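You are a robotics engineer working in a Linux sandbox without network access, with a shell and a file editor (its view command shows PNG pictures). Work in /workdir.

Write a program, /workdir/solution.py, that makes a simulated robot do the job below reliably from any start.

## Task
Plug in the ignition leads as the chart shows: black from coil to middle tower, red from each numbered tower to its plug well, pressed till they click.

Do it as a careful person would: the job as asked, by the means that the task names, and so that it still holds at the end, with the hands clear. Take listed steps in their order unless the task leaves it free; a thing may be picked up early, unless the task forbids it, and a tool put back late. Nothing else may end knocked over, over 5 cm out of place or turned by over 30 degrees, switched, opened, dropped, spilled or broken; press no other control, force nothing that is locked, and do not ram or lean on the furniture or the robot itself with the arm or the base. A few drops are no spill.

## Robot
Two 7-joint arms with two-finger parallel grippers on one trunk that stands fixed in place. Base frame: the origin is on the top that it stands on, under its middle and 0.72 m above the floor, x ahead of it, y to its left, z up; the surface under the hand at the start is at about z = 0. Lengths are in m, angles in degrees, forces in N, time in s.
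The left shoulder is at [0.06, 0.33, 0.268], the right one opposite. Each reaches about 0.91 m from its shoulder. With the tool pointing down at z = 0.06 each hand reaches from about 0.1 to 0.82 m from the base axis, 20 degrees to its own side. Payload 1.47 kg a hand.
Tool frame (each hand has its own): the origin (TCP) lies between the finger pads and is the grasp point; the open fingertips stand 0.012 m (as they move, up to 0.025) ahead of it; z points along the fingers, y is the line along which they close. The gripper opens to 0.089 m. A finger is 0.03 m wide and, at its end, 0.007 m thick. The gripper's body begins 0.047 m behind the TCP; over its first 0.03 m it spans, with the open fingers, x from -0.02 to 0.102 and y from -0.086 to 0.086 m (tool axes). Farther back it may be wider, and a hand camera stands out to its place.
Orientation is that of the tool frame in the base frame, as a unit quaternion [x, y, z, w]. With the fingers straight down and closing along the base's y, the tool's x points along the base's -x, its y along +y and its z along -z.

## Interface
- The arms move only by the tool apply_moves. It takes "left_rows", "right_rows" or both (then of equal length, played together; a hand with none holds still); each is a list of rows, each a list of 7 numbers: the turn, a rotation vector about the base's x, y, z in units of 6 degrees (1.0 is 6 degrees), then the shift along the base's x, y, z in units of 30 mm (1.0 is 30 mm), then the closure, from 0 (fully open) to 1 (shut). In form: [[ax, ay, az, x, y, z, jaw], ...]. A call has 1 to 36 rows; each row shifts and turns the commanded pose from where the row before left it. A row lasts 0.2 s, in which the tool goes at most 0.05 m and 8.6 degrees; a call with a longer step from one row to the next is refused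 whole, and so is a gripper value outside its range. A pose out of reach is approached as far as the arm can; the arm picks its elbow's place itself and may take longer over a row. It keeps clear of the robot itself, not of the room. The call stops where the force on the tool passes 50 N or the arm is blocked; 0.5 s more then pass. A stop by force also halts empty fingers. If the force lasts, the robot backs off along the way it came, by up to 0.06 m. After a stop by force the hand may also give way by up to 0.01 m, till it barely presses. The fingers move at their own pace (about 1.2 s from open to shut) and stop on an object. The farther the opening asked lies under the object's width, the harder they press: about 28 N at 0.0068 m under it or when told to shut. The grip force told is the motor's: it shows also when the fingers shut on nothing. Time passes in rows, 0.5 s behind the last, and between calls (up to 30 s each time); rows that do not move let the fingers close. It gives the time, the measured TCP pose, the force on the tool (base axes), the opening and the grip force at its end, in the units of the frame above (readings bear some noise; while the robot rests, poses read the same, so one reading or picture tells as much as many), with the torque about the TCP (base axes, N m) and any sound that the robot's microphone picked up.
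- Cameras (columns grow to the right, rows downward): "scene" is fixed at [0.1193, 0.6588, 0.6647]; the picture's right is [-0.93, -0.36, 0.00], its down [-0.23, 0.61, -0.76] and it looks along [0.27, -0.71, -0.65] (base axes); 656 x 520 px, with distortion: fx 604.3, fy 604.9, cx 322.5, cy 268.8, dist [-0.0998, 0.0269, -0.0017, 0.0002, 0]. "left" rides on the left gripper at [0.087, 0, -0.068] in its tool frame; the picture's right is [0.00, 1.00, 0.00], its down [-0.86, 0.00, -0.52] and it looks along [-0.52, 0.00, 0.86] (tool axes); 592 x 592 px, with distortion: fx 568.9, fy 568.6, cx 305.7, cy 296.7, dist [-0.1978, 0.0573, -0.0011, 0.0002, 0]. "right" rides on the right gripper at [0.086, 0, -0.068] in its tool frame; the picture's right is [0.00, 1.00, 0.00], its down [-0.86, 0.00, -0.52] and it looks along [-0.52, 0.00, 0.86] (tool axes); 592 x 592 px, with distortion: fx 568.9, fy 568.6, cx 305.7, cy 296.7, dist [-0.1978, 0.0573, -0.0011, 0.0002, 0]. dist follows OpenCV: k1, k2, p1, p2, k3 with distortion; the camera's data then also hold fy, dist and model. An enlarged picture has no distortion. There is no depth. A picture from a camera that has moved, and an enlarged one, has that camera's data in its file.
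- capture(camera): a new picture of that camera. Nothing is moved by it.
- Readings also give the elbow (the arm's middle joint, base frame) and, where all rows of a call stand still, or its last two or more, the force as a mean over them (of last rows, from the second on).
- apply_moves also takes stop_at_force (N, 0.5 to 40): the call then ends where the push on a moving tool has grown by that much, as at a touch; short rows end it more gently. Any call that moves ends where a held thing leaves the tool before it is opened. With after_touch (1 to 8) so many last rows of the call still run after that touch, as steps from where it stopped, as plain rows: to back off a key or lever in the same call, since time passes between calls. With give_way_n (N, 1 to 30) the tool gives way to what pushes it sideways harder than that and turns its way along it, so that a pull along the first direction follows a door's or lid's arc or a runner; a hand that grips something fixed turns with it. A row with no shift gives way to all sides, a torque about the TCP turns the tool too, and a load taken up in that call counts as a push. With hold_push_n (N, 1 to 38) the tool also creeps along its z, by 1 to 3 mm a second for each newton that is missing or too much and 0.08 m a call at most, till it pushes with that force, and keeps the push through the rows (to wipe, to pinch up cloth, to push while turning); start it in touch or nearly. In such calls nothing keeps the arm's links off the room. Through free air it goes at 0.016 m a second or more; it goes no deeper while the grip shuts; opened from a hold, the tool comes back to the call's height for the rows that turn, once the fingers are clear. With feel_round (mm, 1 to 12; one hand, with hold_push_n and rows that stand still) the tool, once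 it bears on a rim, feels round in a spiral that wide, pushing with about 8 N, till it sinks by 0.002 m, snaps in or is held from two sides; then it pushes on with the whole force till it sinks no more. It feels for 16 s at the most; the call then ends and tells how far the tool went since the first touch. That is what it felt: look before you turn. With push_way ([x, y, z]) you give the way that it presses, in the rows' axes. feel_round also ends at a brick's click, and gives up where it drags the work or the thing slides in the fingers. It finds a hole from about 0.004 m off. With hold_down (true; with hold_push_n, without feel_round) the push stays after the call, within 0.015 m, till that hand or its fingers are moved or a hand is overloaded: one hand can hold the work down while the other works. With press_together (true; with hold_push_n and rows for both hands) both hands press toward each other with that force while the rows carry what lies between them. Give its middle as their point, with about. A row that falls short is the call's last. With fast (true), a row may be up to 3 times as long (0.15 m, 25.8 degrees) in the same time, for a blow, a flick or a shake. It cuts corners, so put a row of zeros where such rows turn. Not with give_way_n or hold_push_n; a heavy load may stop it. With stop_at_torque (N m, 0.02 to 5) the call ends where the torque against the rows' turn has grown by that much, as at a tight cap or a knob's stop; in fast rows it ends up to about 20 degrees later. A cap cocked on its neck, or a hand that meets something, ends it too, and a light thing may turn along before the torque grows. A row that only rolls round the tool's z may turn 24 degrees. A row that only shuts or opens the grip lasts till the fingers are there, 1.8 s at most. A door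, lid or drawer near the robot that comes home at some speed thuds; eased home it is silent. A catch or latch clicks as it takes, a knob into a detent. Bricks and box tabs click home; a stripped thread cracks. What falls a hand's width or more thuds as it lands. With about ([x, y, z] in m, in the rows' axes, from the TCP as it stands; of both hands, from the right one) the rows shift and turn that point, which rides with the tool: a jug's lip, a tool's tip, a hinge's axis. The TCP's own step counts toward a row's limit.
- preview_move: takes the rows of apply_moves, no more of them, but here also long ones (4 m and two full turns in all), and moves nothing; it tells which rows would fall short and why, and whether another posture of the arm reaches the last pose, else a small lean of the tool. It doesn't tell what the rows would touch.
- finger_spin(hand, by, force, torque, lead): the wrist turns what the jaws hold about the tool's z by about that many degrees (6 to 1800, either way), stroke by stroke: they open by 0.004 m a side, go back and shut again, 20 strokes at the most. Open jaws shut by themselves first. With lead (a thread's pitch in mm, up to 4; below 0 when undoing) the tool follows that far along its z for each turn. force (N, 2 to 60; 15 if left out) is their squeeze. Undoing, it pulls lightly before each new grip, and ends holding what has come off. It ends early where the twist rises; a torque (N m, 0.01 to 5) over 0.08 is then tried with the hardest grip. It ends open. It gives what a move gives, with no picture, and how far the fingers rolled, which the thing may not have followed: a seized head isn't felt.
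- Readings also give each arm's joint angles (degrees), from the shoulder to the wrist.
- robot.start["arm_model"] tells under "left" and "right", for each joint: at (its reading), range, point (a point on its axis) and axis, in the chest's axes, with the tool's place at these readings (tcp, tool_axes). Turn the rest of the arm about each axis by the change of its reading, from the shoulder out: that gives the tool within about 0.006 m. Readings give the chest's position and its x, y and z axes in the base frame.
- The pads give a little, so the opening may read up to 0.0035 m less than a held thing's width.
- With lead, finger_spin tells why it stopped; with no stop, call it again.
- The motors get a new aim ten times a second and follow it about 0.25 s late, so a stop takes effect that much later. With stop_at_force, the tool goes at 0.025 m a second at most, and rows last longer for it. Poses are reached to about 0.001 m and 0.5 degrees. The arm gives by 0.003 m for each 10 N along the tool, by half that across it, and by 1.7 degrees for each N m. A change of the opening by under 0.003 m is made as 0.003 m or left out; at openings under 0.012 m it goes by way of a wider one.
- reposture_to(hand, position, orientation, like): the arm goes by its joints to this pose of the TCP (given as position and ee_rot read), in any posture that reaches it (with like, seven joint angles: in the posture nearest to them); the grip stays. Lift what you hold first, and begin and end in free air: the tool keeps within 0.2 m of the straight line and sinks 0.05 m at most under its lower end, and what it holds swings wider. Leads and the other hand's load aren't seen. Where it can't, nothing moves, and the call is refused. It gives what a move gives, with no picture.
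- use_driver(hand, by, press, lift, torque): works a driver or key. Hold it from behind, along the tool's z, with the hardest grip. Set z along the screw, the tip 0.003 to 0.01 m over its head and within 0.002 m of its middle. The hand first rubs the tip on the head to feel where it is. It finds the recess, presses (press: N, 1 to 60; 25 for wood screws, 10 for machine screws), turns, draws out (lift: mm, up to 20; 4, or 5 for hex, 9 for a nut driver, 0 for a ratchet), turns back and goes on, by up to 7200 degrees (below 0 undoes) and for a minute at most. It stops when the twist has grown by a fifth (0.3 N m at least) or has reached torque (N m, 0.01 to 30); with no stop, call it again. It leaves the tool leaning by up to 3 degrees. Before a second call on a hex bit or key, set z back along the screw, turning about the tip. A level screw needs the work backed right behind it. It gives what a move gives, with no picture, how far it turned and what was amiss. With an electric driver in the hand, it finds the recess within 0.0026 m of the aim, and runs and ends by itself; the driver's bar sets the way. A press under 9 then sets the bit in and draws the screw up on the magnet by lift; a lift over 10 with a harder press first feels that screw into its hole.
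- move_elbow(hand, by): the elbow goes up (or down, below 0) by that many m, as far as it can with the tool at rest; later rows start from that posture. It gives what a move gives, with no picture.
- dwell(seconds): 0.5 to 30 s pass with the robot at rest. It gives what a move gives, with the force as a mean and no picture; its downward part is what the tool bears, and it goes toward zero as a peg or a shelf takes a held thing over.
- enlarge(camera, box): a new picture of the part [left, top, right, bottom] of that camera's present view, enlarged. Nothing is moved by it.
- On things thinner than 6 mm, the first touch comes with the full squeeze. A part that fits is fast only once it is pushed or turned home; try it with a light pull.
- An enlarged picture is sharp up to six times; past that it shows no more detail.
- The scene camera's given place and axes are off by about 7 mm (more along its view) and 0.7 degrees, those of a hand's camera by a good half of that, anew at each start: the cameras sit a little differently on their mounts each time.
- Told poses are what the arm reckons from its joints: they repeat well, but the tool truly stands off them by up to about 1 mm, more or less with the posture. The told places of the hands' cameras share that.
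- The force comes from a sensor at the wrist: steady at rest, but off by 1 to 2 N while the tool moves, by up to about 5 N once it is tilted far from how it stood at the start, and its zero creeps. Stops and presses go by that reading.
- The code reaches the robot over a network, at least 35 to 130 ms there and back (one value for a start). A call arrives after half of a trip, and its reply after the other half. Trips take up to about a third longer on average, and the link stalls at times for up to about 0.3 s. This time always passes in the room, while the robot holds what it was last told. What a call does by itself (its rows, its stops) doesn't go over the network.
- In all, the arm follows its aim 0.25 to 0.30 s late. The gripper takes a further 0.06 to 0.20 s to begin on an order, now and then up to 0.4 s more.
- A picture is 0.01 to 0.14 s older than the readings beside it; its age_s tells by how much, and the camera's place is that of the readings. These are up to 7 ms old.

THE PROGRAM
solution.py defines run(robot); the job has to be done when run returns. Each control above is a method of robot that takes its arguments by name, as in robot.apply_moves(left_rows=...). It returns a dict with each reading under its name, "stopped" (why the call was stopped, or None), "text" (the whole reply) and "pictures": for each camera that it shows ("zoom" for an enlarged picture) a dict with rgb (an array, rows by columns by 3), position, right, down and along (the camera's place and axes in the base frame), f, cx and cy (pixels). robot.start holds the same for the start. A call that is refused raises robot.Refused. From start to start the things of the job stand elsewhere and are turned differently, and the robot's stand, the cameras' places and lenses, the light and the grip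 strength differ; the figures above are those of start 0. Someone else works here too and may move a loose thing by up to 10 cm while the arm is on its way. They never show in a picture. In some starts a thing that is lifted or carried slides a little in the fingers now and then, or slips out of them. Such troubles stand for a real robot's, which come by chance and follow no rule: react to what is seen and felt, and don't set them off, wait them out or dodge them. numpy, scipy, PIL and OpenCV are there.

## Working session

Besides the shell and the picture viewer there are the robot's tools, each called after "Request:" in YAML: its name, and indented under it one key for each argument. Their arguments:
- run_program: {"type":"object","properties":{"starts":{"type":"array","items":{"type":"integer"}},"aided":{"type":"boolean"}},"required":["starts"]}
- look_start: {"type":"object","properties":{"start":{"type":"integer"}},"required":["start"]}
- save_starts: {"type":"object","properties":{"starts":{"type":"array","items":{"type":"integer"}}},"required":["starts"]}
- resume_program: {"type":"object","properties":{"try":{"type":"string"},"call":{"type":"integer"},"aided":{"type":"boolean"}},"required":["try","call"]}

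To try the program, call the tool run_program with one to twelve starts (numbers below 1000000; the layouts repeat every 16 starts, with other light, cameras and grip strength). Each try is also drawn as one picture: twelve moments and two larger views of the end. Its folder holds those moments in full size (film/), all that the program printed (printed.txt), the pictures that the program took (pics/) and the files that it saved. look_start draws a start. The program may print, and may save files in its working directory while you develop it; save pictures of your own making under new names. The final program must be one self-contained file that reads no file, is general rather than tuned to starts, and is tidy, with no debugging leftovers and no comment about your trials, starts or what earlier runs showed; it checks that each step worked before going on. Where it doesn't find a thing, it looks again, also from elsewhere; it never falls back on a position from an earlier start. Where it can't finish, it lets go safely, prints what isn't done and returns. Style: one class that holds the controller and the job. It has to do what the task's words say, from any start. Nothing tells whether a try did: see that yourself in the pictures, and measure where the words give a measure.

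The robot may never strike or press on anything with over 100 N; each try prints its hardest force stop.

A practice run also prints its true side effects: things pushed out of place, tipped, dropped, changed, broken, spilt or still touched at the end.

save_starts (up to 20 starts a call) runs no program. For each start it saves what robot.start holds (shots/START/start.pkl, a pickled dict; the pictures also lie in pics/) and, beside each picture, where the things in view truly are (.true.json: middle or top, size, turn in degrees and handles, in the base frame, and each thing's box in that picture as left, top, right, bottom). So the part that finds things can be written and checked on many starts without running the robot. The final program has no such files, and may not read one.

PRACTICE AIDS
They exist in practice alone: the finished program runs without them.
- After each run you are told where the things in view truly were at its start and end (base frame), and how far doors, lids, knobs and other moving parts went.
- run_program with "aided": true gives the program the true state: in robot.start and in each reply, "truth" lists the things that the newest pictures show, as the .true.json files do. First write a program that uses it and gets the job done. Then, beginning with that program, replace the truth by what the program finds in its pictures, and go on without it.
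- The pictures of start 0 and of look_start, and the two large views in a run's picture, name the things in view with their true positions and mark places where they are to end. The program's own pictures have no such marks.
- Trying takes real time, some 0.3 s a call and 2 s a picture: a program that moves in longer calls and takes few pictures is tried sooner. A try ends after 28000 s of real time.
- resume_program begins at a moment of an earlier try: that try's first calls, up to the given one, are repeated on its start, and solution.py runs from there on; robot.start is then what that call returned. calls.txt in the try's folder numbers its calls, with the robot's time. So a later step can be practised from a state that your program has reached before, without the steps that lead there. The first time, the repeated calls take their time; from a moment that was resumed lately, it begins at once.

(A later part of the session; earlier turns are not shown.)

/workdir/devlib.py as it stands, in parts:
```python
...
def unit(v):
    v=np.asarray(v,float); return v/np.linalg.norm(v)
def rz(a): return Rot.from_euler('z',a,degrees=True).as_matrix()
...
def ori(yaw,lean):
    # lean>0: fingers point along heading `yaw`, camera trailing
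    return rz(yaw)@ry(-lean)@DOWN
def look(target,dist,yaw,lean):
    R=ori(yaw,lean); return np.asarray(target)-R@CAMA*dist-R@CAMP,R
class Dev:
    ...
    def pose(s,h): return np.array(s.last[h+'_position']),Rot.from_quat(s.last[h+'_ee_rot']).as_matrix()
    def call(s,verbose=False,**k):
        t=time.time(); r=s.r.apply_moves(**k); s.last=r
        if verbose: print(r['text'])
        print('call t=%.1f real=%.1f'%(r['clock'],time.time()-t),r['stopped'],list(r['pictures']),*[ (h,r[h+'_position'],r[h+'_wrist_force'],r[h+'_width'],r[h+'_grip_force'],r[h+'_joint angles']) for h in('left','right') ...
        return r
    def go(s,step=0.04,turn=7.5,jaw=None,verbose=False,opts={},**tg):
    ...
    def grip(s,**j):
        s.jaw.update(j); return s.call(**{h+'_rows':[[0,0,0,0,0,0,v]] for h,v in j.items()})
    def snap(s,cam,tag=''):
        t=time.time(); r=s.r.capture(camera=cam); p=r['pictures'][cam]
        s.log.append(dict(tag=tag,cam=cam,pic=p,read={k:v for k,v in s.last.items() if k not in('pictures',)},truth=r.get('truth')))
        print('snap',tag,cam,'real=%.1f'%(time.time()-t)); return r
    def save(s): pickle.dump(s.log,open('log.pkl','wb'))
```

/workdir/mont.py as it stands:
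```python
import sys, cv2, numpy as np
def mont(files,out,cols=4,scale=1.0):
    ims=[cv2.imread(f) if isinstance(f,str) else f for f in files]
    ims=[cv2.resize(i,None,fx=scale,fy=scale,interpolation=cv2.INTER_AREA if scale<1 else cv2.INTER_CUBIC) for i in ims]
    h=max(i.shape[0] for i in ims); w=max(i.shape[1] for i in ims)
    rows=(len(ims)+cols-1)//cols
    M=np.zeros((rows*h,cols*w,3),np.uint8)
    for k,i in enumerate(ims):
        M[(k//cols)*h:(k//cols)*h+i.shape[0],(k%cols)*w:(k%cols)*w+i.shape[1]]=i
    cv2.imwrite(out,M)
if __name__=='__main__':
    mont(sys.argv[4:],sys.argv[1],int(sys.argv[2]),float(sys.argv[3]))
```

Request:
run_program:
  starts: [0]
  aided: true

```text
start 0: the program ran to its end; ended at 48 s after 44 calls; force stops 0; side effects: none; picture: runs/003_start0/film.png
truly, at the start (base frame, m): coil lead middle [0.167, -0.025, 0.005]; short lead boot middle [0.175, 0.115, 0.009], turned 25.0 degrees; short lead boot middle [0.16, -0.164, 0.009], turned 175.0 degrees; spark plug lead middle [0.226, -0.054, 0.005]; short lead boot middle [0.24, 0.13, 0.009], turned 168.0 degrees; long lead boot middle [0.203, -0.246, 0.009], turned -14.0 degrees; spark plug lead middle [0.262, 0.067, 0.005]; short lead boot middle [0.265, 0.252, 0.009], turned 4.0 degrees; long lead boot middle [0.256, -0.126, 0.009], turned 179.0 degrees; spark plug lead middle [0.302, -0.007, 0.005]; short lead boot middle [0.31, 0.177, 0.009], turned -1.0 degrees; long lead boot middle [0.294, -0.2, 0.009], turned 180.0 degrees; ignition rig middle [0.42, 0.06, 0.046], turned -100.0 degrees; ignition chart middle [0.61, 0.009, 0.133], turned -95.0 degrees
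truly, at the end (base frame, m): coil lead middle [0.167, -0.025, 0.005]; short lead boot middle [0.16, -0.164, 0.009], turned 175.0 degrees; spark plug lead middle [0.226, -0.054, 0.005]; long lead boot middle [0.203, -0.246, 0.009], turned -14.0 degrees; spark plug lead middle [0.262, 0.067, 0.005]; short lead boot middle [0.265, 0.252, 0.009], turned 4.0 degrees; long lead boot middle [0.256, -0.126, 0.009], turned 179.0 degrees; spark plug lead middle [0.302, -0.007, 0.005]; short lead boot middle [0.31, 0.177, 0.009], turned -1.0 degrees; long lead boot middle [0.294, -0.2, 0.009], turned 180.0 degrees; ignition rig middle [0.42, 0.06, 0.046], turned -100.0 degrees; ignition chart middle [0.61, 0.009, 0.133], turned -95.0 degrees; main fuse middle [0.154, -0.458, 0.006], turned -95.0 degrees; fuse box lid middle [0.264, -0.512, 0.03], turned -95.0 degrees
8.5, 104.4, -111.2]) ('right', [0.3329, -0.2003, 0.0693], [0.9, -0.6, -0.5], 0.0888, 0.0, [42.5, 7.6, -23.6, 137.1, 13.2, 65.4, -170.2])
snap boot left real=0.8
snap boot right real=0.6
2.42 times; it has an f, cx and cy of its own {'position': array([0.2615, 0.2517, 0.1689]), 'right': array([ 0.0032,  1.    , -0.0012]), 'down': array([ 0.9997, -0.0032,  0.023 ]), 'along': array([ 0.023 , -0.0012, -0.9997]), 'f': 1376.2, 'cx': 310.3, 'cy': 287.3, 'age_s': 0.114}
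call t=27.2 real=1.6 None [] ('left', [0.3, 0.1996, 0.2], [0.2, -0.4, 0.1], 0.0888, 0.0, [-72.4, 83.1, 126.5, 149.0, -54.2, 101.5, -97.5]) ('right', [0.2997, -0.199, 0.1988], [0.5, 0.0, -0.1], 0.0888, 0.1, [42.2, -39.8, -12.1, 155.2, -8.8, 64.4, -143.3])
call t=30.9 real=2.4 None [] ('left', [0.3, 0.1193, 0.3693], [0.0, -0.2, 0.0], 0.0888, 0.1, [-49.8, 113.5, 147.1, 142.3, -59.5, 96.8, -175.2]) ('right', [0.2998, -0.1207, 0.1997], [0.7, 0.0, 0.0], 0.0888, 0.1, [48.1, -28.4, -6.4, 148.2, -3.6, 60.3, -136.1])
snap grip_side left real=1.2
snap  scene real=0.6
call t=35.0 real=2.5 None [] ('right', [0.2999, -0.1198, 0.1999], [0.6, 0.0, 0.0], 0.0888, 0.0, [127.1, -80.2, -58.7, 141.8, -58.7, 100.5, -175.4])
snap grip_front0 left real=0.7
call t=36.6 real=0.9 None [] ('right', [0.2999, -0.1198, 0.1999], [0.3, 0.1, 0.0], 0.0622, 0.1, [127.1, -80.2, -58.7, 141.8, -58.7, 100.5, -175.4])
snap grip_front0.30 left real=0.9
call t=38.0 real=0.8 None [] ('right', [0.2999, -0.1198, 0.1998], [0.5, -0.1, 0.0], 0.04, 0.1, [127.1, -80.2, -58.7, 141.8, -58.7, 100.5, -175.4])
snap grip_front0.55 left real=0.7
snap own0.55 right real=0.7
call t=39.5 real=0.8 None [] ('right', [0.2999, -0.1198, 0.1998], [0.6, -0.1, 0.1], 0.0266, 0.2, [127.1, -80.2, -58.7, 141.8, -58.7, 100.5, -175.4])
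snap grip_front0.70 left real=0.8
call t=40.7 real=0.7 None [] ('right', [0.2998, -0.1198, 0.1997], [0.4, -0.1, 0.0], 0.0166, 0.1, [127.1, -80.2, -58.7, 141.8, -58.7, 100.5, -175.4])
snap grip_front0.81 left real=0.7
snap own0.81 right real=0.6
call t=42.3 real=0.9 None [] ('right', [0.2998, -0.1198, 0.1997], [0.3, -0.1, 0.0], 0.0, 22.7, [127.1, -80.2, -58.7, 141.8, -58.7, 100.5, -175.4])
snap grip_front1.00 left real=1.0
call t=44.1 real=1.1 None [] ('right', [0.2997, -0.1198, 0.2008], [0.4, 0.1, 0.0], 0.0166, 0.0, [127.1, -80.2, -58.6, 141.7, -58.6, 100.5, -175.4])
call t=47.3 real=2.0 None [] ('right', [0.3001, -0.1203, 0.1992], [0.7, 0.1, 0.0], 0.0166, 0.1, [115.9, -63.6, -58.1, 143.7, -49.7, 85.5, -94.5])
snap grip_side81 left real=0.9
```

```bash
cd /workdir; ls runs/003_start0 runs/003_start0/pics; cut -c1-420 runs/003_start0/printed.txt | head -48; python3 mont.py v/a.jpg 4 0.75 $(ls runs/003_start0/pics/*.png | grep -v 000_ | head -12);  python3 mont.py v/b.jpg 4 0.75 $(ls runs/003_start0/pics/*.png | grep -v 000_ | tail -n +13)
```

```text
runs/003_start0:
calls.txt
film
film.png
log.pkl
pics
printed.txt
solution.py

runs/003_start0/pics:
000_left.json
000_left.png
000_right.json
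000_right.png
000_scene.json
000_scene.png
002_left.json
002_left.png
003_right.json
003_right.png
005_left.json
005_left.png
006_right.json
006_right.png
010_left.json
010_left.png
013_left.json
013_left.png
015_left.json
015_left.png
017_left.json
017_left.png
020_left.json
020_left.png
022_left.json
022_left.png
025_left.json
025_left.png
026_right.json
026_right.png
027_zoom.json
027_zoom.png
031_left.json
031_left.png
032_scene.json
032_scene.png
034_left.json
034_left.png
037_left.json
037_left.png
039_left.json
039_left.png
040_right.json
040_right.png
042_left.json
042_left.png
044_left.json
044_left.png
045_right.json
045_right.png
048_left.json
048_left.png
052_left.json
052_left.png
/workdir/runs/003_start0 ['Refused', 'start']
[{'name': 'coil lead', 'centre': [0.167, -0.025, 0.005], 'corners': [[0.174, 0.091, 0.009], [0.161, -0.141, 0.009], [0.161, -0.141, 0.009], [0.174, 0.091, 0.009]], 'top_z': 0.009}, {'name': 'short lead boot', 'centre': [0.175, 0.115, 0.009], 'size': [0.017, 0.017, 0.049], 'yaw': 25.0, 'tilt': 90, 'foot_top_z': [0.0, 0.017]}, {'name': 'short lead boot', 'centre': [0.16, -0.164, 0.009], 'size': [0.017, 0.017, 0.049], '
clock: 1.6
left_position: [0.4555, 0.158, 0.2706]
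left_ee_rot: [-0.001, 0.976, 0.0, -0.217]
left_wrist_force: [0.1, -0.8, 0.0]
left_wrist_torque: [0.08, 0.0, -0.05]
left_width: 0.0888
left_grip_force: 0.0
left_joint angles: [47.0, 12.9, -31.9, 94.7, 13.0, 98.7, -166.5]
left_elbow: [0.1549, 0.2689, 0.5439]
right_position: [0.4087, -0.1067, 0.2703]
right_ee_rot: [0.0, 0.977, 0.0, -0.215]
right_wrist_force: [0.7, -0.6, -0.2]
right_wrist_torque: [0.09, 0.12, -0.03]
right_width: 0.0888
right_grip_force: 0.0
right_joint angles: [40.4, 6.6, -15.2, 101.2, 12.0, 95.2, -156.3]
right_elbow: [0.133, -0.2861, 0.5531]
left joints allow a turn about the tool's z of: [10.0, -360.0]
right joints allow a turn about the tool's z of: [330.0, -20.0]
chest position: [0.0002, 0.0001, 0.268]
chest axes: [[1.0, -0.0001, 0.0], [0.0001, 1.0, 0.0], [0.0, 0.0, 1.0]]
call t=1.6 real=1.1 None [] ('left', [0.4555, 0.158, 0.2706], [0.1, -0.8, 0.0], 0.0888, 0.0, [47.0, 12.9, -31.9, 94.7, 13.0, 98.7, -166.5]) ('right', [0.4087, -0.1067, 0.2703], [0.7, -0.6, -0.2], 0.0888, 0.0, [40.4, 6.6, -15.2, 101.2, 12.0, 95.2, -156.3])
dict_keys(['stopped', 'text', 'clock', 'left_position', 'left_ee_rot', 'left_wrist_force', 'left_wrist_torque', 'left_width', 'left_grip_force', 'left_joint angles', 'left_elbow', 'right_position', 'right_ee_rot', 'right_wrist_force', 'right_wrist_torque', 'right_width', 'right_grip_force', 'right_joint angles', 'right_elbow', "left joints allow a turn about the tool's z of", "right joints allow a turn about the tool
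snap rig left real=0.7
dict_keys(['stopped', 'text', 'taken', 'truth', 'pictures']) taken
snap rig right real=0.6
call t=3.5 real=1.1 None [] ('left', [0.2811, 0.201, 0.3177], [0.2, -0.5, 0.3], 0.0888, 0.0, [51.3, -22.8, -25.6, 122.1, 4.7, 104.9, -150.2]) ('right', [0.2815, -0.1508, 0.3175], [0.9, -0.8, -0.6], 0.0888, 0.0, [40.9, -16.3, -12.2, 118.6, 11.5, 103.7, -149.9])
snap leads left real=0.7
snap leads right real=0.6
call t=5.6 real=1.2 None [] ('right', [0.35, -0.3498, 0.3003], [0.2, 0.2, 0.0], 0.0888, 0.0, [29.0, -41.8, -23.7, 137.2, -15.5, 82.3, -167.2])
call t=7.6 real=1.5 None [] ('left', [0.4266, 0.06, 0.3696], [-0.1, 0.1, -0.6], 0.0888, 0.1, [49.2, 17.8, -26.5, 71.9, 19.1, 115.0, -153.4])
snap rig left real=0.7
call t=12.3 real=2.9 None [] ('left', [0.3933, 0.1065, 0.3149], [-0.1, -0.4, 0.1], 0.0888, 0.0, [-36.3, 64.1, 119.3, 104.2, -51.8, 117.3, -157.7])
snap rig left real=0.8
call t=14.1 real=1.1 None [] ('left', [0.4216, 0.172, 0.1905], [0.0, -0.2, 0.0], 0.0888, 0.0, [-56.2, 83.7, 115.0, 128.9, -69.0, 105.2, -163.4])
snap rig left real=0.6
call t=16.8 real=1.5 None [] ('left', [0.4085, 0.1487, 0.1905], [0.1, -0.1, 0.0], 0.0888, 0.0, [-56.9, 74.5, 112.4, 129.7, -63.5, 96.6, -102.1])
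snap rig left real=0.6
call t=18.9 real=1.3 None [] ('left', [0.4317, 0.144, 0.193], [-0.1, -0.2, 0.0], 0.0888, 0.0, [-59.5, 70.5, 107.5, 124.5, -55.7, 87.8, -61.2])
snap rig left real=0.9
call t=21.2 real=1.3 None [] ('left', [0.3841, 0.0104, 0.2501], [0.0, 0.0, 0.0], 0.0888, 0.0, [-27.8, 66.5, 108.0, 105.0, -52.0, 100.7, -94.8])
snap rig left real=0.7
call t=24.4 real=2.0 None [] ('left', [0.3029, 0.2527, 0.0672], [0.0, -0.5, 0.0], 0.0888, 0.0, [-75.1, 89.3, 94.5, 139.7, -58.5, 104.4, -111.2]) ('right', [0.3329, -0.2003, 0.0693], [0.9, -0.6, -0.5], 0.0888, 0.0, [42.5, 7.6, -23.6, 137.1, 13.2, 65.4, -170.2])
snap boot left real=0.8
snap boot right real=0.6
2.42 times; it has an f, cx and cy of its own {'position': array([0.2615, 0.2517, 0.1689]), 'right': array([ 0.0032,  1.    , -0.0012]), 'down': array([ 0.9997, -0.0032,  0.023 ]), 'along': array([ 0.023 , -0.0012, -0.9997]), 'f': 1376.2, 'cx': 310.3, 'cy': 287.3, 'age_s': 0.114}
```

View /workdir/v/a.jpg

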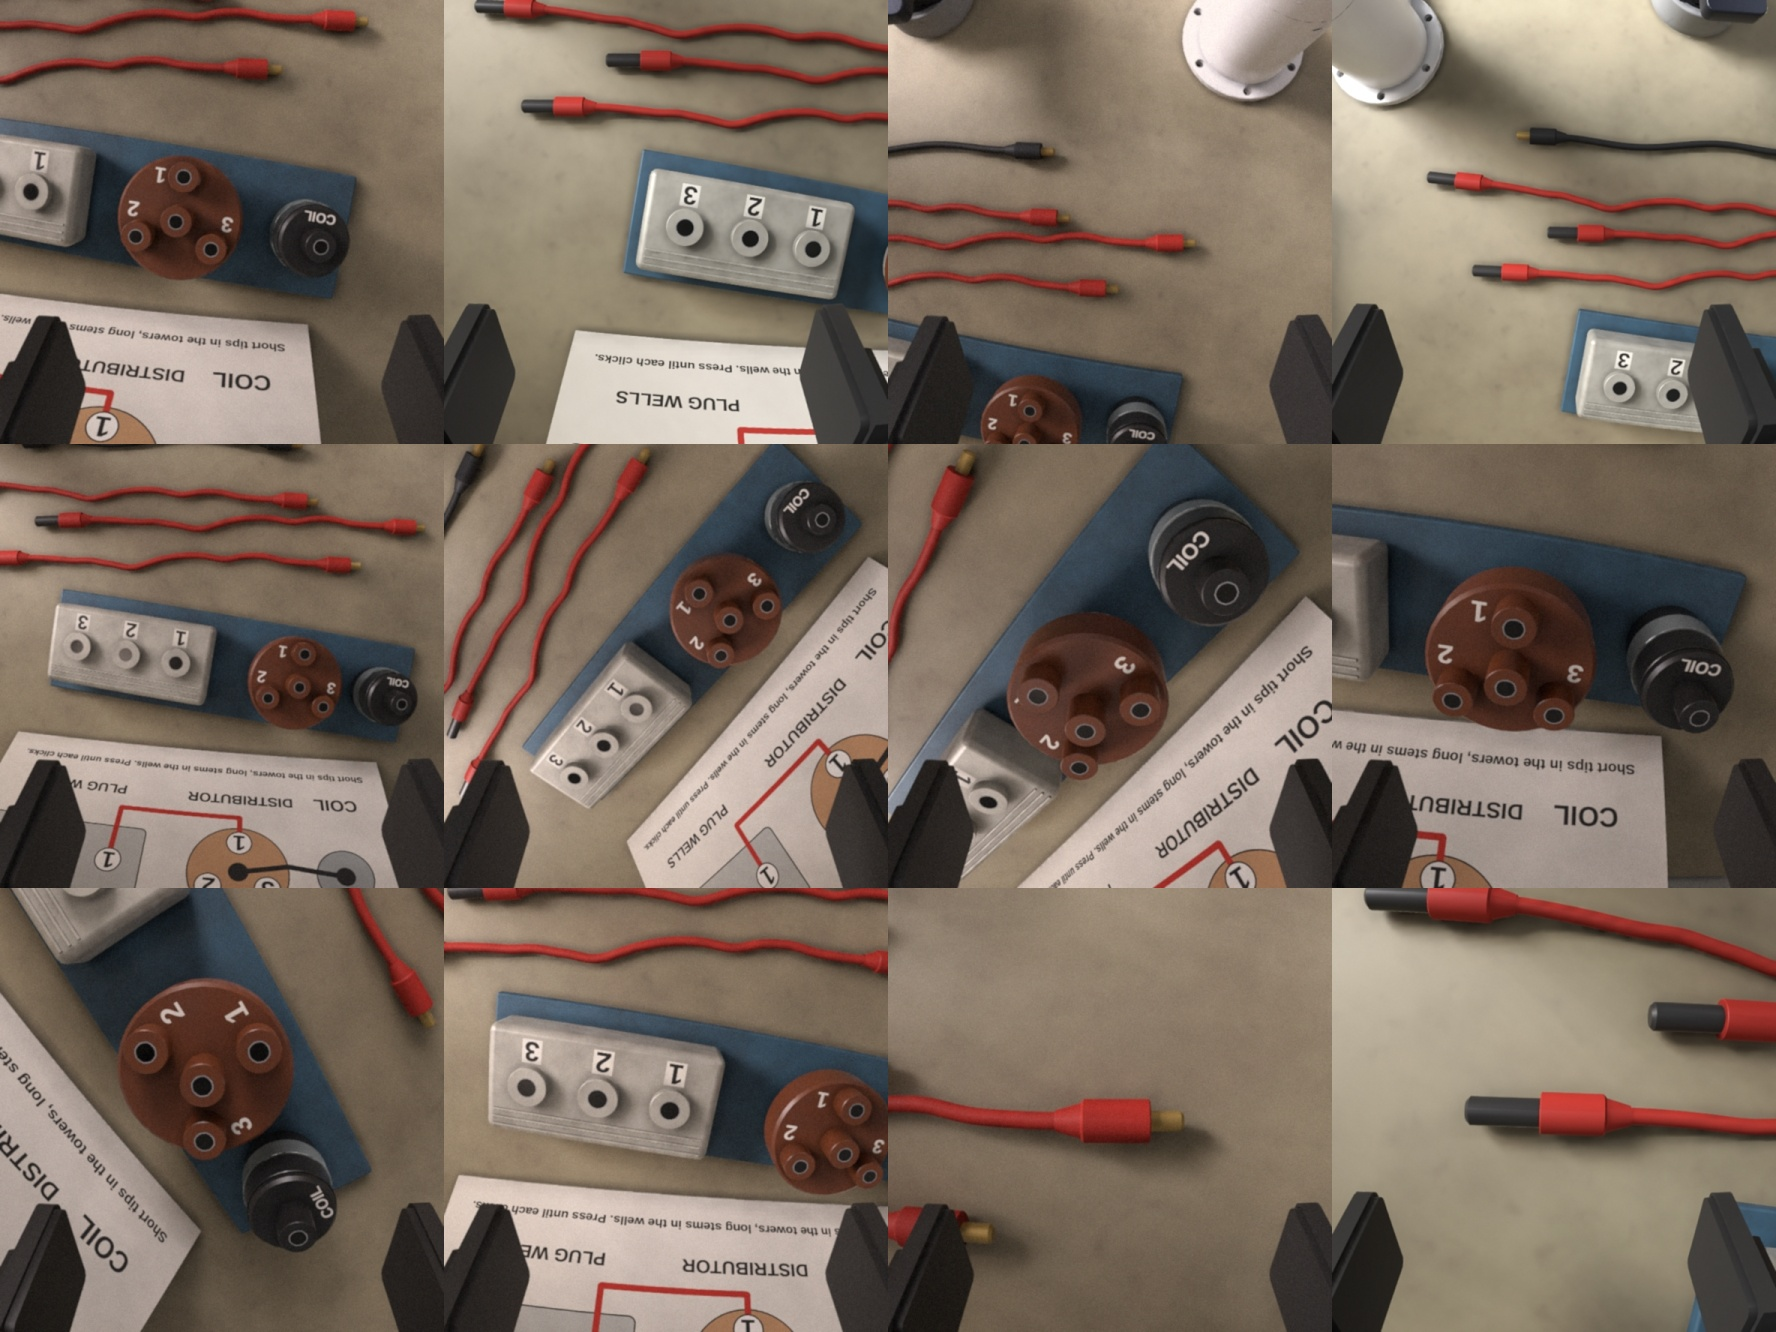

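View /workdir/v/b.jpg

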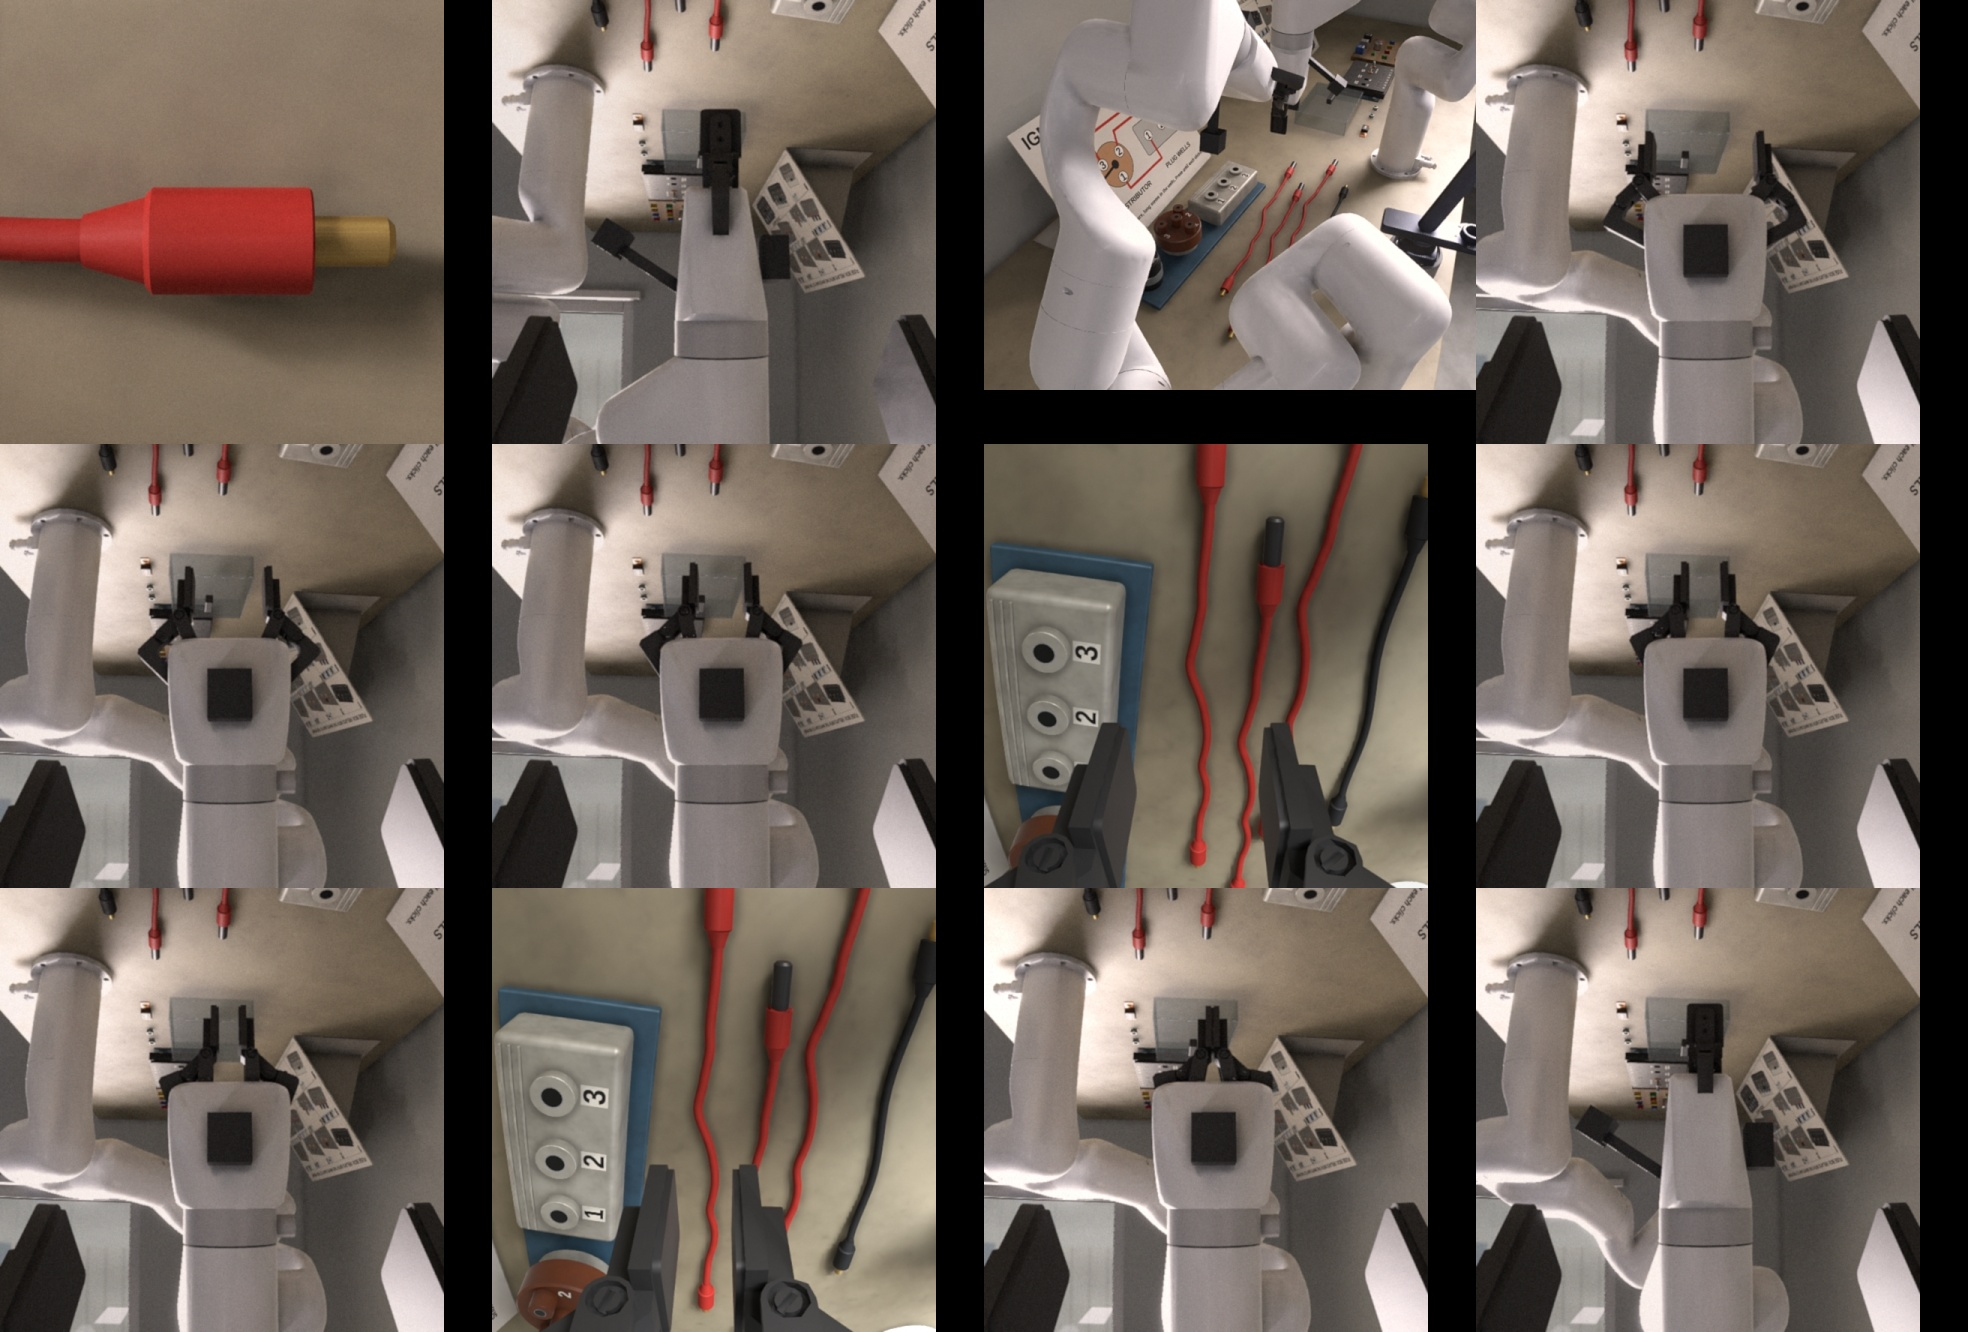

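```bash
cd /workdir; cp runs/003_start0/log.pkl survey0.pkl; cat > m1.py <<'E'
from devlib import *
from scipy.optimize import least_squares
from scipy.ndimage import map_coordinates
from mont import mont
L=pickle.load(open('survey0.pkl','rb'))
def proj(p,X,m=np.zeros(6)):
    R=np.array([p['right'],p['down'],p['along']]).T
    c=p['position']+R@m[:3]; R=R@Rot.from_rotvec(m[3:]).as_matrix()
    Y=(np.asarray(X)-c)@R; x=Y[...,0]/Y[...,2]; y=Y[...,1]/Y[...,2]
    k1,k2,p1,p2,k3=p.get('dist',np.zeros(5)); r=x*x+y*y; g=1+k1*r+k2*r*r
    return np.stack([p['f']*(x*g+2*p1*x*y+p2*(r+2*x*x))+p['cx'],p.get('fy',p['f'])*(y*g+p1*(r+2*y*y)+2*p2*x*y)+p['cy']],-1)
def rect(p,o,a,b,ra,rb,res,m=np.zeros(6)):
    A,B=np.meshgrid(np.arange(ra[0],ra[1]+res/2,res),np.arange(rb[0],rb[1]+res/2,res))
    uv=proj(p,o+A[...,None]*np.asarray(a)+B[...,None]*np.asarray(b),m).astype(np.float32)
    return cv2.remap(p['rgb'],uv[...,0],uv[...,1],cv2.INTER_CUBIC)
if __name__=='__main__':
  H=np.array([[-.16,0,.092],[-.07,0,.085],[-.07,-.032,.077],[-.042,.016,.077],[-.098,.016,.077],[.05,0,.062],[.1,0,.062],[.15,0,.062]])
  Rr=rz(-100); c=np.array([.42,.06,0])
  V=[l for l in L if l['tag']=='rig']; M={'left':np.zeros(6),'right':np.zeros(6)}
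  def circ(p,X,rad,m,sr):
    res=.00025; n=int((sr+.017)/res)
    im=rect(p,X,[1,0,0],[0,1,0],(-n*res,n*res),(-n*res,n*res),res,m).astype(np.float32)
    g=np.log(im.mean(2)+10); g=cv2.GaussianBlur(g,(0,0),1); gx=cv2.Sobel(g,-1,1,0); gy=cv2.Sobel(g,-1,0,1)
    k=64; Y,Xx=np.mgrid[-k:k+1,-k:k+1]*res; r=np.hypot(Xx,Y)+1e-9; S=0
    for q in rad:
        w=np.exp(-.5*((r-q)/.00025)**2); w/=w.sum()
        S=S+(cv2.filter2D(gx,-1,w*Xx/r)+cv2.filter2D(gy,-1,w*Y/r))**2
    s=int(sr/res); S=S[n-s:n+s+1,n-s:n+s+1]; S=cv2.resize(S,None,fx=5,fy=5,interpolation=cv2.INTER_CUBIC); j,i=np.unravel_index(S.argmax(),S.shape)
    return X+np.array([(i-2)/5-s,(j-2)/5-s,0])*res,im
  for it,sr in enumerate([.014,.006,.002,.001]):
    obs=[];ims=[]
    for vi,l in enumerate(V):
        for k,h in enumerate(H):
            X=c+Rr@h; uv=proj(l['pic'],X,M[l['cam']])
            if (uv<25).any() or (uv>567).any() or (uv[1]>420 and abs(uv[0]-296)>180): continue
            Y,im=circ(l['pic'],X,np.arange(.0035,.0075,.0004),M[l['cam']],sr); obs.append((vi,k,proj(l['pic'],Y,M[l['cam']]))); ims.append((k,im))
    def f(x):
        Hh=x[:24].reshape(8,3); m={'left':x[24:30],'right':x[30:36]}
        return np.concatenate([proj(V[v]['pic'],c+Rr@Hh[k],m[V[v]['cam']])-uv for v,k,uv in obs]+[x[24:]/np.tile([.003]*3+[.006]*3,2)*.3])
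    r=least_squares(f,np.r_[H.ravel(),M['left'],M['right']],loss='cauchy' if it else 'soft_l1',x_scale=.001); x=r.x
    H=x[:24].reshape(8,3); M={'left':x[24:30],'right':x[30:36]}
    print(len(obs),np.median(abs(r.fun)),abs(r.fun).max())
  print((H*1000).round(1),{k:(v*1000).round(1) for k,v in M.items()})
  pickle.dump(M,open('M0.pkl','wb'))
  av=[np.median([im for k,im in ims if k==j],0).astype(np.uint8)[...,::-1] for j in range(8)]
  mont(av,'v/a.png',8,1.4)
  out=[]
  for l in L:
    if l['tag'] in('grip_front0.70','grip_front0.81','grip_side81'):
        p=np.array(l['read']['right_position']);R=Rot.from_quat(l['read']['right_ee_rot']).as_matrix()
        im=rect(l['pic'],p,R[:,1] if 'front' in l['tag'] else R[:,0],R[:,2],(-.08,.08) if 'front' in l['tag'] else (-.06,.12),(-.18,.04),.0003,M['left'])
        im=(255*(im/255.)**.55).astype(np.uint8)[...,::-1].copy()
        x0=.08 if 'front' in l['tag'] else .06
        for a in np.arange(-.08,.121,.02): cv2.line(im,(int((a+x0)/.0003),0),(int((a+x0)/.0003),800),(0,255,0) if abs(a)<1e-6 else (0,200,200),1)
        for a in np.arange(-.18,.041,.02): cv2.line(im,(0,int((a+.18)/.0003)),(800,int((a+.18)/.0003)),(0,255,0) if abs(a)<1e-6 else (0,200,200),1)
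        out.append(im)
  b=np.hstack(out); a=cv2.imread('v/a.png'); a=cv2.resize(a,(b.shape[1],a.shape[0]*b.shape[1]//a.shape[1])); cv2.imwrite('v/a.jpg',np.vstack([a,b]))
E
python3 m1.py
```

```text
47 0.3742165637774093 52.114575679917436
48 0.17008324020332566 0.9586635078422547
47 0.16604352704865732 1.013240582550836
47 0.17466657117299178 0.9504483979037854
[[-1.598e+02 -6.000e-01  9.350e+01]
 [-6.210e+01 -1.000e-01  9.160e+01]
 [-6.190e+01 -3.000e+01  8.770e+01]
 [-3.630e+01  1.510e+01  8.750e+01]
 [-8.810e+01  1.480e+01  8.750e+01]
 [ 5.480e+01  6.000e-01  6.100e+01]
 [ 1.050e+02  9.000e-01  6.050e+01]
 [ 1.552e+02  1.200e+00  6.020e+01]] {'left': array([-1. , -3. , -3.2,  2.2,  4.5, -0.6]), 'right': array([ 3.7, -0.8, -9.5,  0.5,  7.8, -0.5])}
```

View /workdir/v/a.jpg

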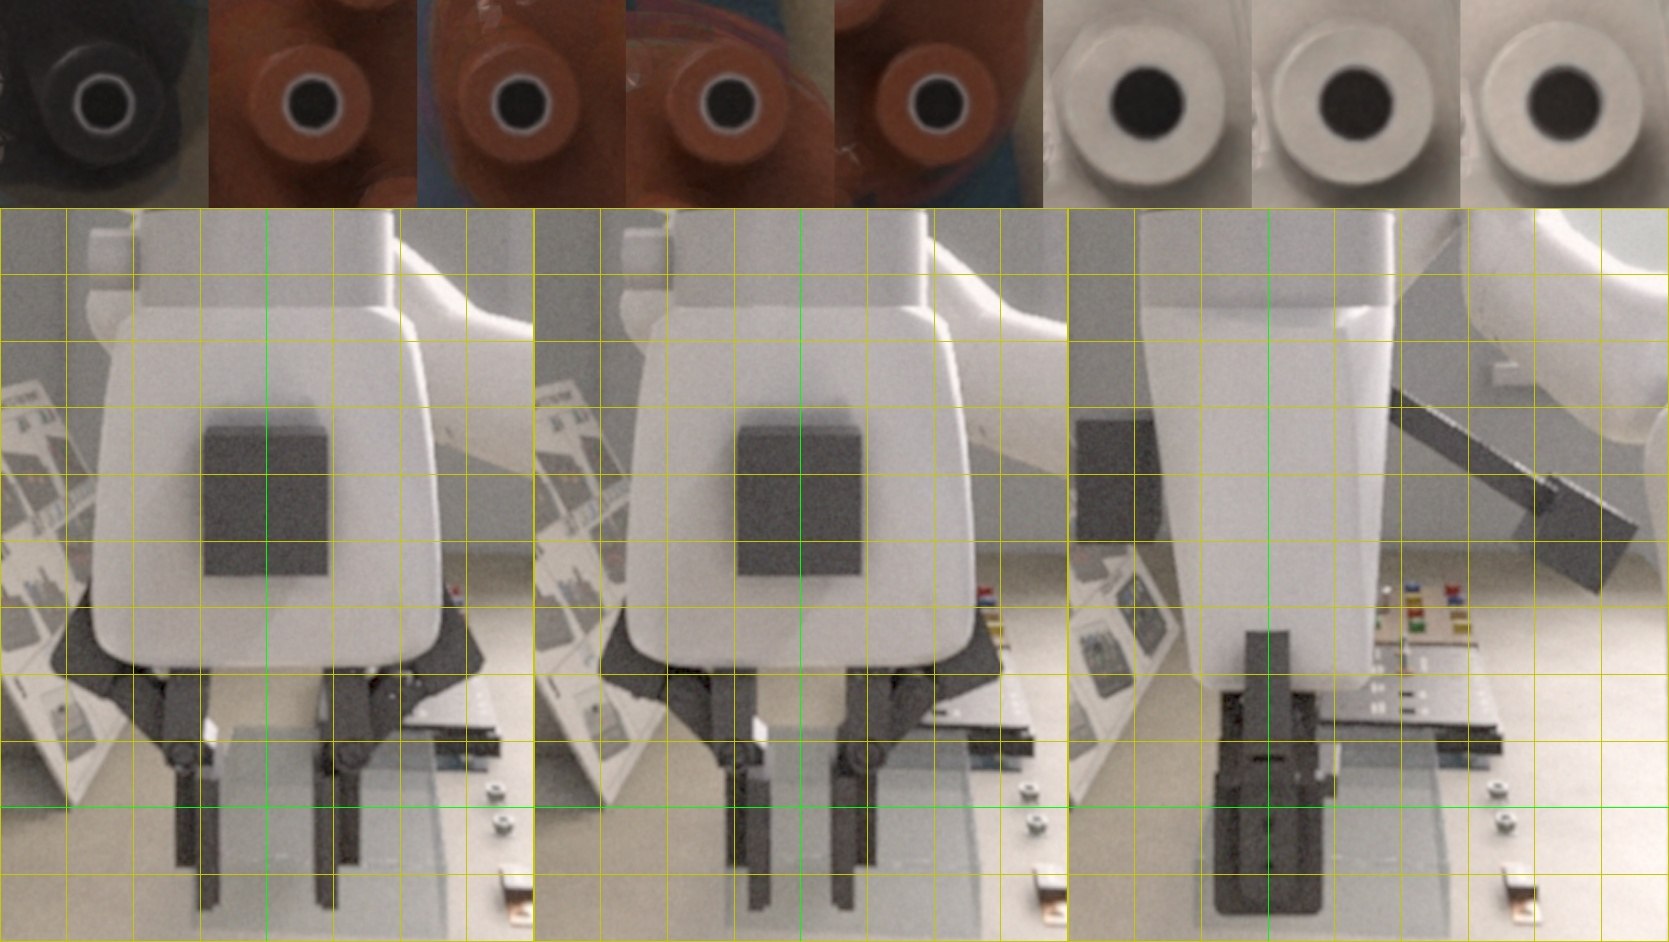

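```bash
cd /workdir; cat >> devlib.py <<'E'
HOLES=dict(coil=[-.16,0,.092],mid=[-.062,0,.090],t1=[-.062,-.03,.086],t2=[-.036,.015,.086],t3=[-.088,.015,.086],w1=[.055,0,.06],w2=[.105,0,.06],w3=[.155,0,.06])
def hole0(k): return np.array([.42,.06,0])+rz(-99.67)@HOLES[k]
def grasp(sh,d,th,back=.0015,clear=.001):
    R=ori(np.degrees(np.arctan2(d[1],d[0]))+180,-th); t=np.radians(th)
    dt=np.array([np.cos(t),0,np.sin(t)]); ut=np.array([np.sin(t),0,-np.cos(t)])
    A=np.array([-.015,0,.024]);B=np.array([.015,0,.024])
    st=dt*(B@dt+back)+ut*(A@ut+.0085-clear)
    return sh-R@st,R,st,dt
def extra(r): print('   >>',[l for l in r['text'].split('\n') if not l.startswith(('left_','right_','chest','clock','left joints','right joints'))])
E
cat > e2.py <<'E'
def run(robot):
    d=Dev(robot)
    try:
        c=np.array([.175,.115,.0085]); dd=unit(c-[.174,.091,.0085]); sh=c+dd*.0115
        p,R,st,dt=grasp(sh,dd,45)
        d.go(left=([.33,.15,.25],ori(90,0)),right=([.3,-.35,.25],ori(-90,0)),jaw=dict(left=.62))
        d.go(left=([.3,.15,.2],ori(180,0)),right=([.3,-.35,.25],ori(-180,0)))
        d.go(left=(p+[0,0,.06],R),right=look([.28,.1,.03],.5,100,30))
        d.go(left=(p+[0,0,.01],R))
        r=d.go(left=(p-[0,0,.006],R),step=.001,opts=dict(stop_at_force=3)); print(p); extra(r)
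        d.go(left=(d.pose('left')[0]+[0,0,.002],R)); d.snap('left')
        extra(d.grip(left=1)); d.snap('left'); d.snap('right')
        d.go(left=(p+[0,0,.08],R)); d.snap('left'); d.snap('right')
        H=hole0('coil'); R2=ori(300,45)
        d.go(left=([.3,.15,.17],R2)); d.snap('left'); d.snap('right'); d.snap('scene')
        d.go(left=(H+[0,0,.04]-R2@st,R2),right=look(H+[-.05,-.05,0],.42,70,35))
        d.go(left=(H+[0,0,.018]-R2@st,R2)); d.snap('left'); d.snap('right')
        print([t for t in d.log[-1]['truth'] if t['centre'][2]>.05],H)
        extra(d.go(left=(H+[0,0,.005]-R2@st,R2),step=.002,opts=dict(stop_at_force=4)))
        extra(d.call(left_rows=[[0,0,0,0,0,0,1]]*10,hold_push_n=30,feel_round=4,push_way=[0,0,-1]))
        print(d.last.keys(),H-R2@st)
        d.snap('left'); d.snap('right')
        print([t for t in d.log[-1]['truth'] if t['centre'][2]>.04],H)
        extra(d.grip(left=.7))
        d.go(left=(d.pose('left')[0]-R2[:,2]*.08,R2)); d.snap('left'); d.snap('right'); d.snap('scene')
    finally: d.save()
E
cat devlib.py e2.py > solution.py
cat > last.sh <<'E'
#!/bin/bash
# montage of the pictures of the latest run: cols scale
r=$(ls -d runs/* | tail -1); python3 mont.py v/a.jpg ${1:-5} ${2:-0.6} $(ls $r/pics/*.png | grep -v 000_)
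E
chmod +x last.sh
```

```text
(no output)
```

Request:
run_program:
  starts: [0]
  aided: true

```text
start 0: the program ran to its end; ended at 34 s after 30 calls; force stops 0; side effects: none; picture: runs/004_start0/film.png
truly, at the start (base frame, m): coil lead middle [0.167, -0.025, 0.005]; short lead boot middle [0.175, 0.115, 0.009], turned 25.0 degrees; short lead boot middle [0.16, -0.164, 0.009], turned 175.0 degrees; spark plug lead middle [0.226, -0.054, 0.005]; short lead boot middle [0.24, 0.13, 0.009], turned 168.0 degrees; long lead boot middle [0.203, -0.246, 0.009], turned -14.0 degrees; spark plug lead middle [0.262, 0.067, 0.005]; short lead boot middle [0.265, 0.252, 0.009], turned 4.0 degrees; long lead boot middle [0.256, -0.126, 0.009], turned 179.0 degrees; spark plug lead middle [0.302, -0.007, 0.005]; short lead boot middle [0.31, 0.177, 0.009], turned -1.0 degrees; long lead boot middle [0.294, -0.2, 0.009], turned 180.0 degrees; ignition rig middle [0.42, 0.06, 0.046], turned -100.0 degrees; ignition chart middle [0.61, 0.009, 0.133], turned -95.0 degrees
truly, at the end (base frame, m): coil lead middle [0.504, 0.166, 0.19]; short lead boot middle [0.448, 0.218, 0.104], turned -65.0 degrees; short lead boot middle [0.604, 0.08, 0.193], turned 20.0 degrees; spark plug lead middle [0.227, -0.054, 0.005]; short lead boot middle [0.24, 0.13, 0.009], turned -3.0 degrees; spark plug lead middle [0.262, 0.067, 0.005]; short lead boot middle [0.265, 0.252, 0.009], turned 4.0 degrees; spark plug lead middle [0.302, -0.007, 0.005]; short lead boot middle [0.31, 0.177, 0.009], turned -1.0 degrees; ignition rig middle [0.42, 0.06, 0.046], turned -100.0 degrees; ignition chart middle [0.61, 0.009, 0.133], turned -95.0 degrees
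.3, 0.0], 0.0166, 28.1, [14.0, -13.9, -13.4, 156.8, 75.2, 35.9, 56.3])
   >> ["stopped in row 5 (left hand): the force on the tool changed by as much as was asked; the commanded pose now lies on the row's line, as far along as the tool got"]
call t=30.8 real=9.2 stopped in row 10 (left hand): it sank and bears again, or is held from two sides; the commanded pose is now the measured one [] ('left', [0.4368, 0.2383, 0.1176], [0.1, -0.1, 0.7], 0.0166, 27.6, [11.7, -6.8, -19.0, 156.3, 86.2, 48.1, 38.1])
   >> ['the left tool went since the first touch: [-0.0004, 0.0028, -0.0131]', 'heard: snap', 'stopped in row 10 (left hand): it sank and bears again, or is held from two sides; the commanded pose is now the measured one']
dict_keys(['stopped', 'text', 'clock', 'left_position', 'left_ee_rot', 'left_wrist_force', 'left_mean force', 'left_wrist_torque', 'left_width', 'left_grip_force', 'left_joint angles', 'left_elbow', 'right_position', 'right_ee_rot', 'right_wrist_force', 'right_mean force', 'right_wrist_torque', 'right_width', 'right_grip_force', 'right_joint angles', 'right_elbow', "left joints allow a turn about the tool's z of", 'the left tool went since the first touch', 'chest position', 'chest axes', 'heard', 'stopped in row 10 (left hand)', 'truth', 'pictures']) [0.43683714 0.23511398 0.12107716]
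snap  left real=1.2
snap  right real=0.8
[{'name': 'coil lead', 'centre': [0.504, 0.166, 0.19], 'corners': [[0.447, 0.218, 0.127], [0.587, 0.095, 0.2], [0.587, 0.095, 0.2], [0.447, 0.218, 0.127]], 'top_z': 0.208}, {'name': 'short lead boot', 'centre': [0.448, 0.218, 0.104], 'size': [0.017, 0.017, 0.049], 'yaw': -65.0, 'tilt': 0, 'foot_top_z': [0.079, 0.128]}, {'name': 'short lead boot', 'centre': [0.604, 0.08, 0.193], 'size': [0.017, 0.017, 0.049], 'yaw': 20.0, 'tilt': 75, 'foot_top_z': [0.176, 0.211]}, {'name': 'ignition rig', 'centre': [0.42, 0.06, 0.046], 'size': [0.4, 0.11, 0.092], 'yaw': -100.0, 'tilt': 0, 'foot_top_z': [0.0, 0.092]}, {'name': 'ignition chart', 'centre': [0.61, 0.009, 0.133], 'size': [0.42, 0.193, 0.265], 'yaw': -95.0, 'tilt': 0, 'foot_top_z': [0.0, 0.265]}] [0.44687572 0.21772665 0.092     ]
call t=32.5 real=1.6 None [] ('left', [0.4368, 0.2383, 0.1175], [0.0, -0.2, 0.1], 0.0263, 0.0, [11.7, -6.8, -19.0, 156.3, 86.2, 48.1, 38.1])
   >> []
call t=33.6 real=0.8 None [] ('left', [0.4081, 0.2874, 0.1742], [0.0, -0.3, 0.1], 0.0263, 0.0, [3.0, -26.9, -16.2, 160.4, 55.0, 44.8, 67.4])
snap  left real=0.8
snap  right real=0.8
snap  scene real=0.8
```

```bash
cd /workdir; ./last.sh; grep -v snap $(ls -d runs/* | tail -1)/printed.txt | cut -c1-330 | head -16
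```

```text
call t=3.2 real=2.3 None [] ('left', [0.3305, 0.1503, 0.2504], [-0.1, -0.4, 0.0], 0.0333, 0.0, [31.7, -29.3, 1.6, 140.6, 0.9, 69.0, -57.4]) ('right', [0.2995, -0.3498, 0.2492], [0.3, -0.1, 0.3], 0.0888, 0.0, [11.3, -50.4, -12.2, 152.2, -9.5, 77.6, -84.9])
call t=6.5 real=2.2 None [] ('left', [0.3002, 0.1507, 0.1998], [-0.1, 0.2, 0.2], 0.0333, 0.0, [14.9, -34.8, 20.1, 151.1, 12.4, 62.6, 26.3]) ('right', [0.2996, -0.3495, 0.2508], [0.2, -0.1, -0.1], 0.0888, 0.0, [-12.9, -49.1, 6.2, 152.0, 4.8, 77.2, -9.6])
call t=9.8 real=2.5 None [] ('left', [0.1735, 0.0971, 0.0882], [0.0, -0.4, 0.1], 0.0333, 0.1, [-29.1, -43.0, 101.6, 133.6, 19.4, 82.2, 136.3]) ('right', [0.3376, -0.2254, 0.2558], [0.1, -0.7, -0.5], 0.0888, 0.0, [-24.2, -36.2, 18.2, 145.1, 38.7, 83.6, 60.3])
call t=11.3 real=1.1 None [] ('left', [0.1748, 0.0984, 0.0383], [0.1, -0.3, 0.0], 0.0333, 0.0, [-38.7, -41.6, 114.0, 134.4, 20.1, 74.2, 140.4])
call t=14.4 real=2.1 stopped in row 12 (left hand): the force on the tool changed by as much as was asked; the commanded pose now lies on the row's line, as far along as the tool got [] ('left', [0.1753, 0.0966, 0.0281], [0.2, -0.3, 0.6], 0.0333, 0.0, [-40.9, -42.2, 116.6, 133.9, 20.6, 72.9, 140.7])
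[0.17426825 0.09743807 0.02857716]
   >> ["stopped in row 12 (left hand): the force on the tool changed by as much as was asked; the commanded pose now lies on the row's line, as far along as the tool got"]
call t=15.2 real=0.9 None [] ('left', [0.175, 0.0967, 0.0301], [0.1, -0.4, 0.1], 0.0333, 0.1, [-40.3, -41.9, 116.2, 134.1, 20.2, 72.9, 140.6])
call t=16.8 real=1.5 None [] ('left', [0.1749, 0.0967, 0.03], [0.1, -0.3, 0.1], 0.0166, 28.2, [-40.3, -41.9, 116.2, 134.1, 20.2, 72.9, 140.6])
   >> []
call t=18.2 real=1.7 None [] ('left', [0.1741, 0.0975, 0.1087], [0.2, -0.4, 0.1], 0.0166, 27.4, [-28.6, -33.5, 100.7, 133.5, 11.5, 82.9, 143.2])
call t=21.3 real=5.3 None [] ('left', [0.2777, 0.1407, 0.1588], [-0.1, -0.2, -0.3], 0.0166, 28.0, [18.9, -60.0, 25.4, 178.6, 52.5, 40.5, 116.1])
call t=23.6 real=3.4 None [] ('left', [0.4365, 0.2352, 0.1616], [0.2, 0.0, 0.0], 0.0166, 28.1, [12.5, -19.2, -12.5, 156.9, 67.6, 37.4, 65.1]) ('right', [0.3029, -0.0901, 0.2564], [0.1, -0.7, -0.4], 0.0888, 0.0, [-14.3, -64.0, 36.2, 158.6, 67.3, 72.7, 100.5])
call t=24.5 real=1.6 None [] ('left', [0.4374, 0.2357, 0.1385], [0.1, -0.1, -0.1], 0.0166, 27.9, [13.8, -15.0, -13.0, 156.8, 73.3, 35.6, 59.3])
[{'name': 'coil lead', 'centre': [0.507, 0.166, 0.207], 'corners': [[0.448, 0.217, 0.143], [0.594, 0.1, 0.219], [0.594, 0.1, 0.219], [0.448, 0.217, 0.143]], 'top_z': 0.226}, {'name': 'short lead boot', 'centre': [0.448, 0.217, 0.12], 'size': [0.017, 0.017, 0.049], 'yaw': -63.0, 'tilt': 1, 'foot_top_z': [0.095, 0.145]}, {'name': 
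call t=26.4 real=3.3 stopped in row 5 (left hand): the force on the tool changed by as much as was asked; the commanded pose now lies on the row's line, as far along as the tool got [] ('left', [0.437, 0.2352, 0.1332], [0.2, -0.3, 0.0], 0.0166, 28.1, [14.0, -13.9, -13.4, 156.8, 75.2, 35.9, 56.3])
```

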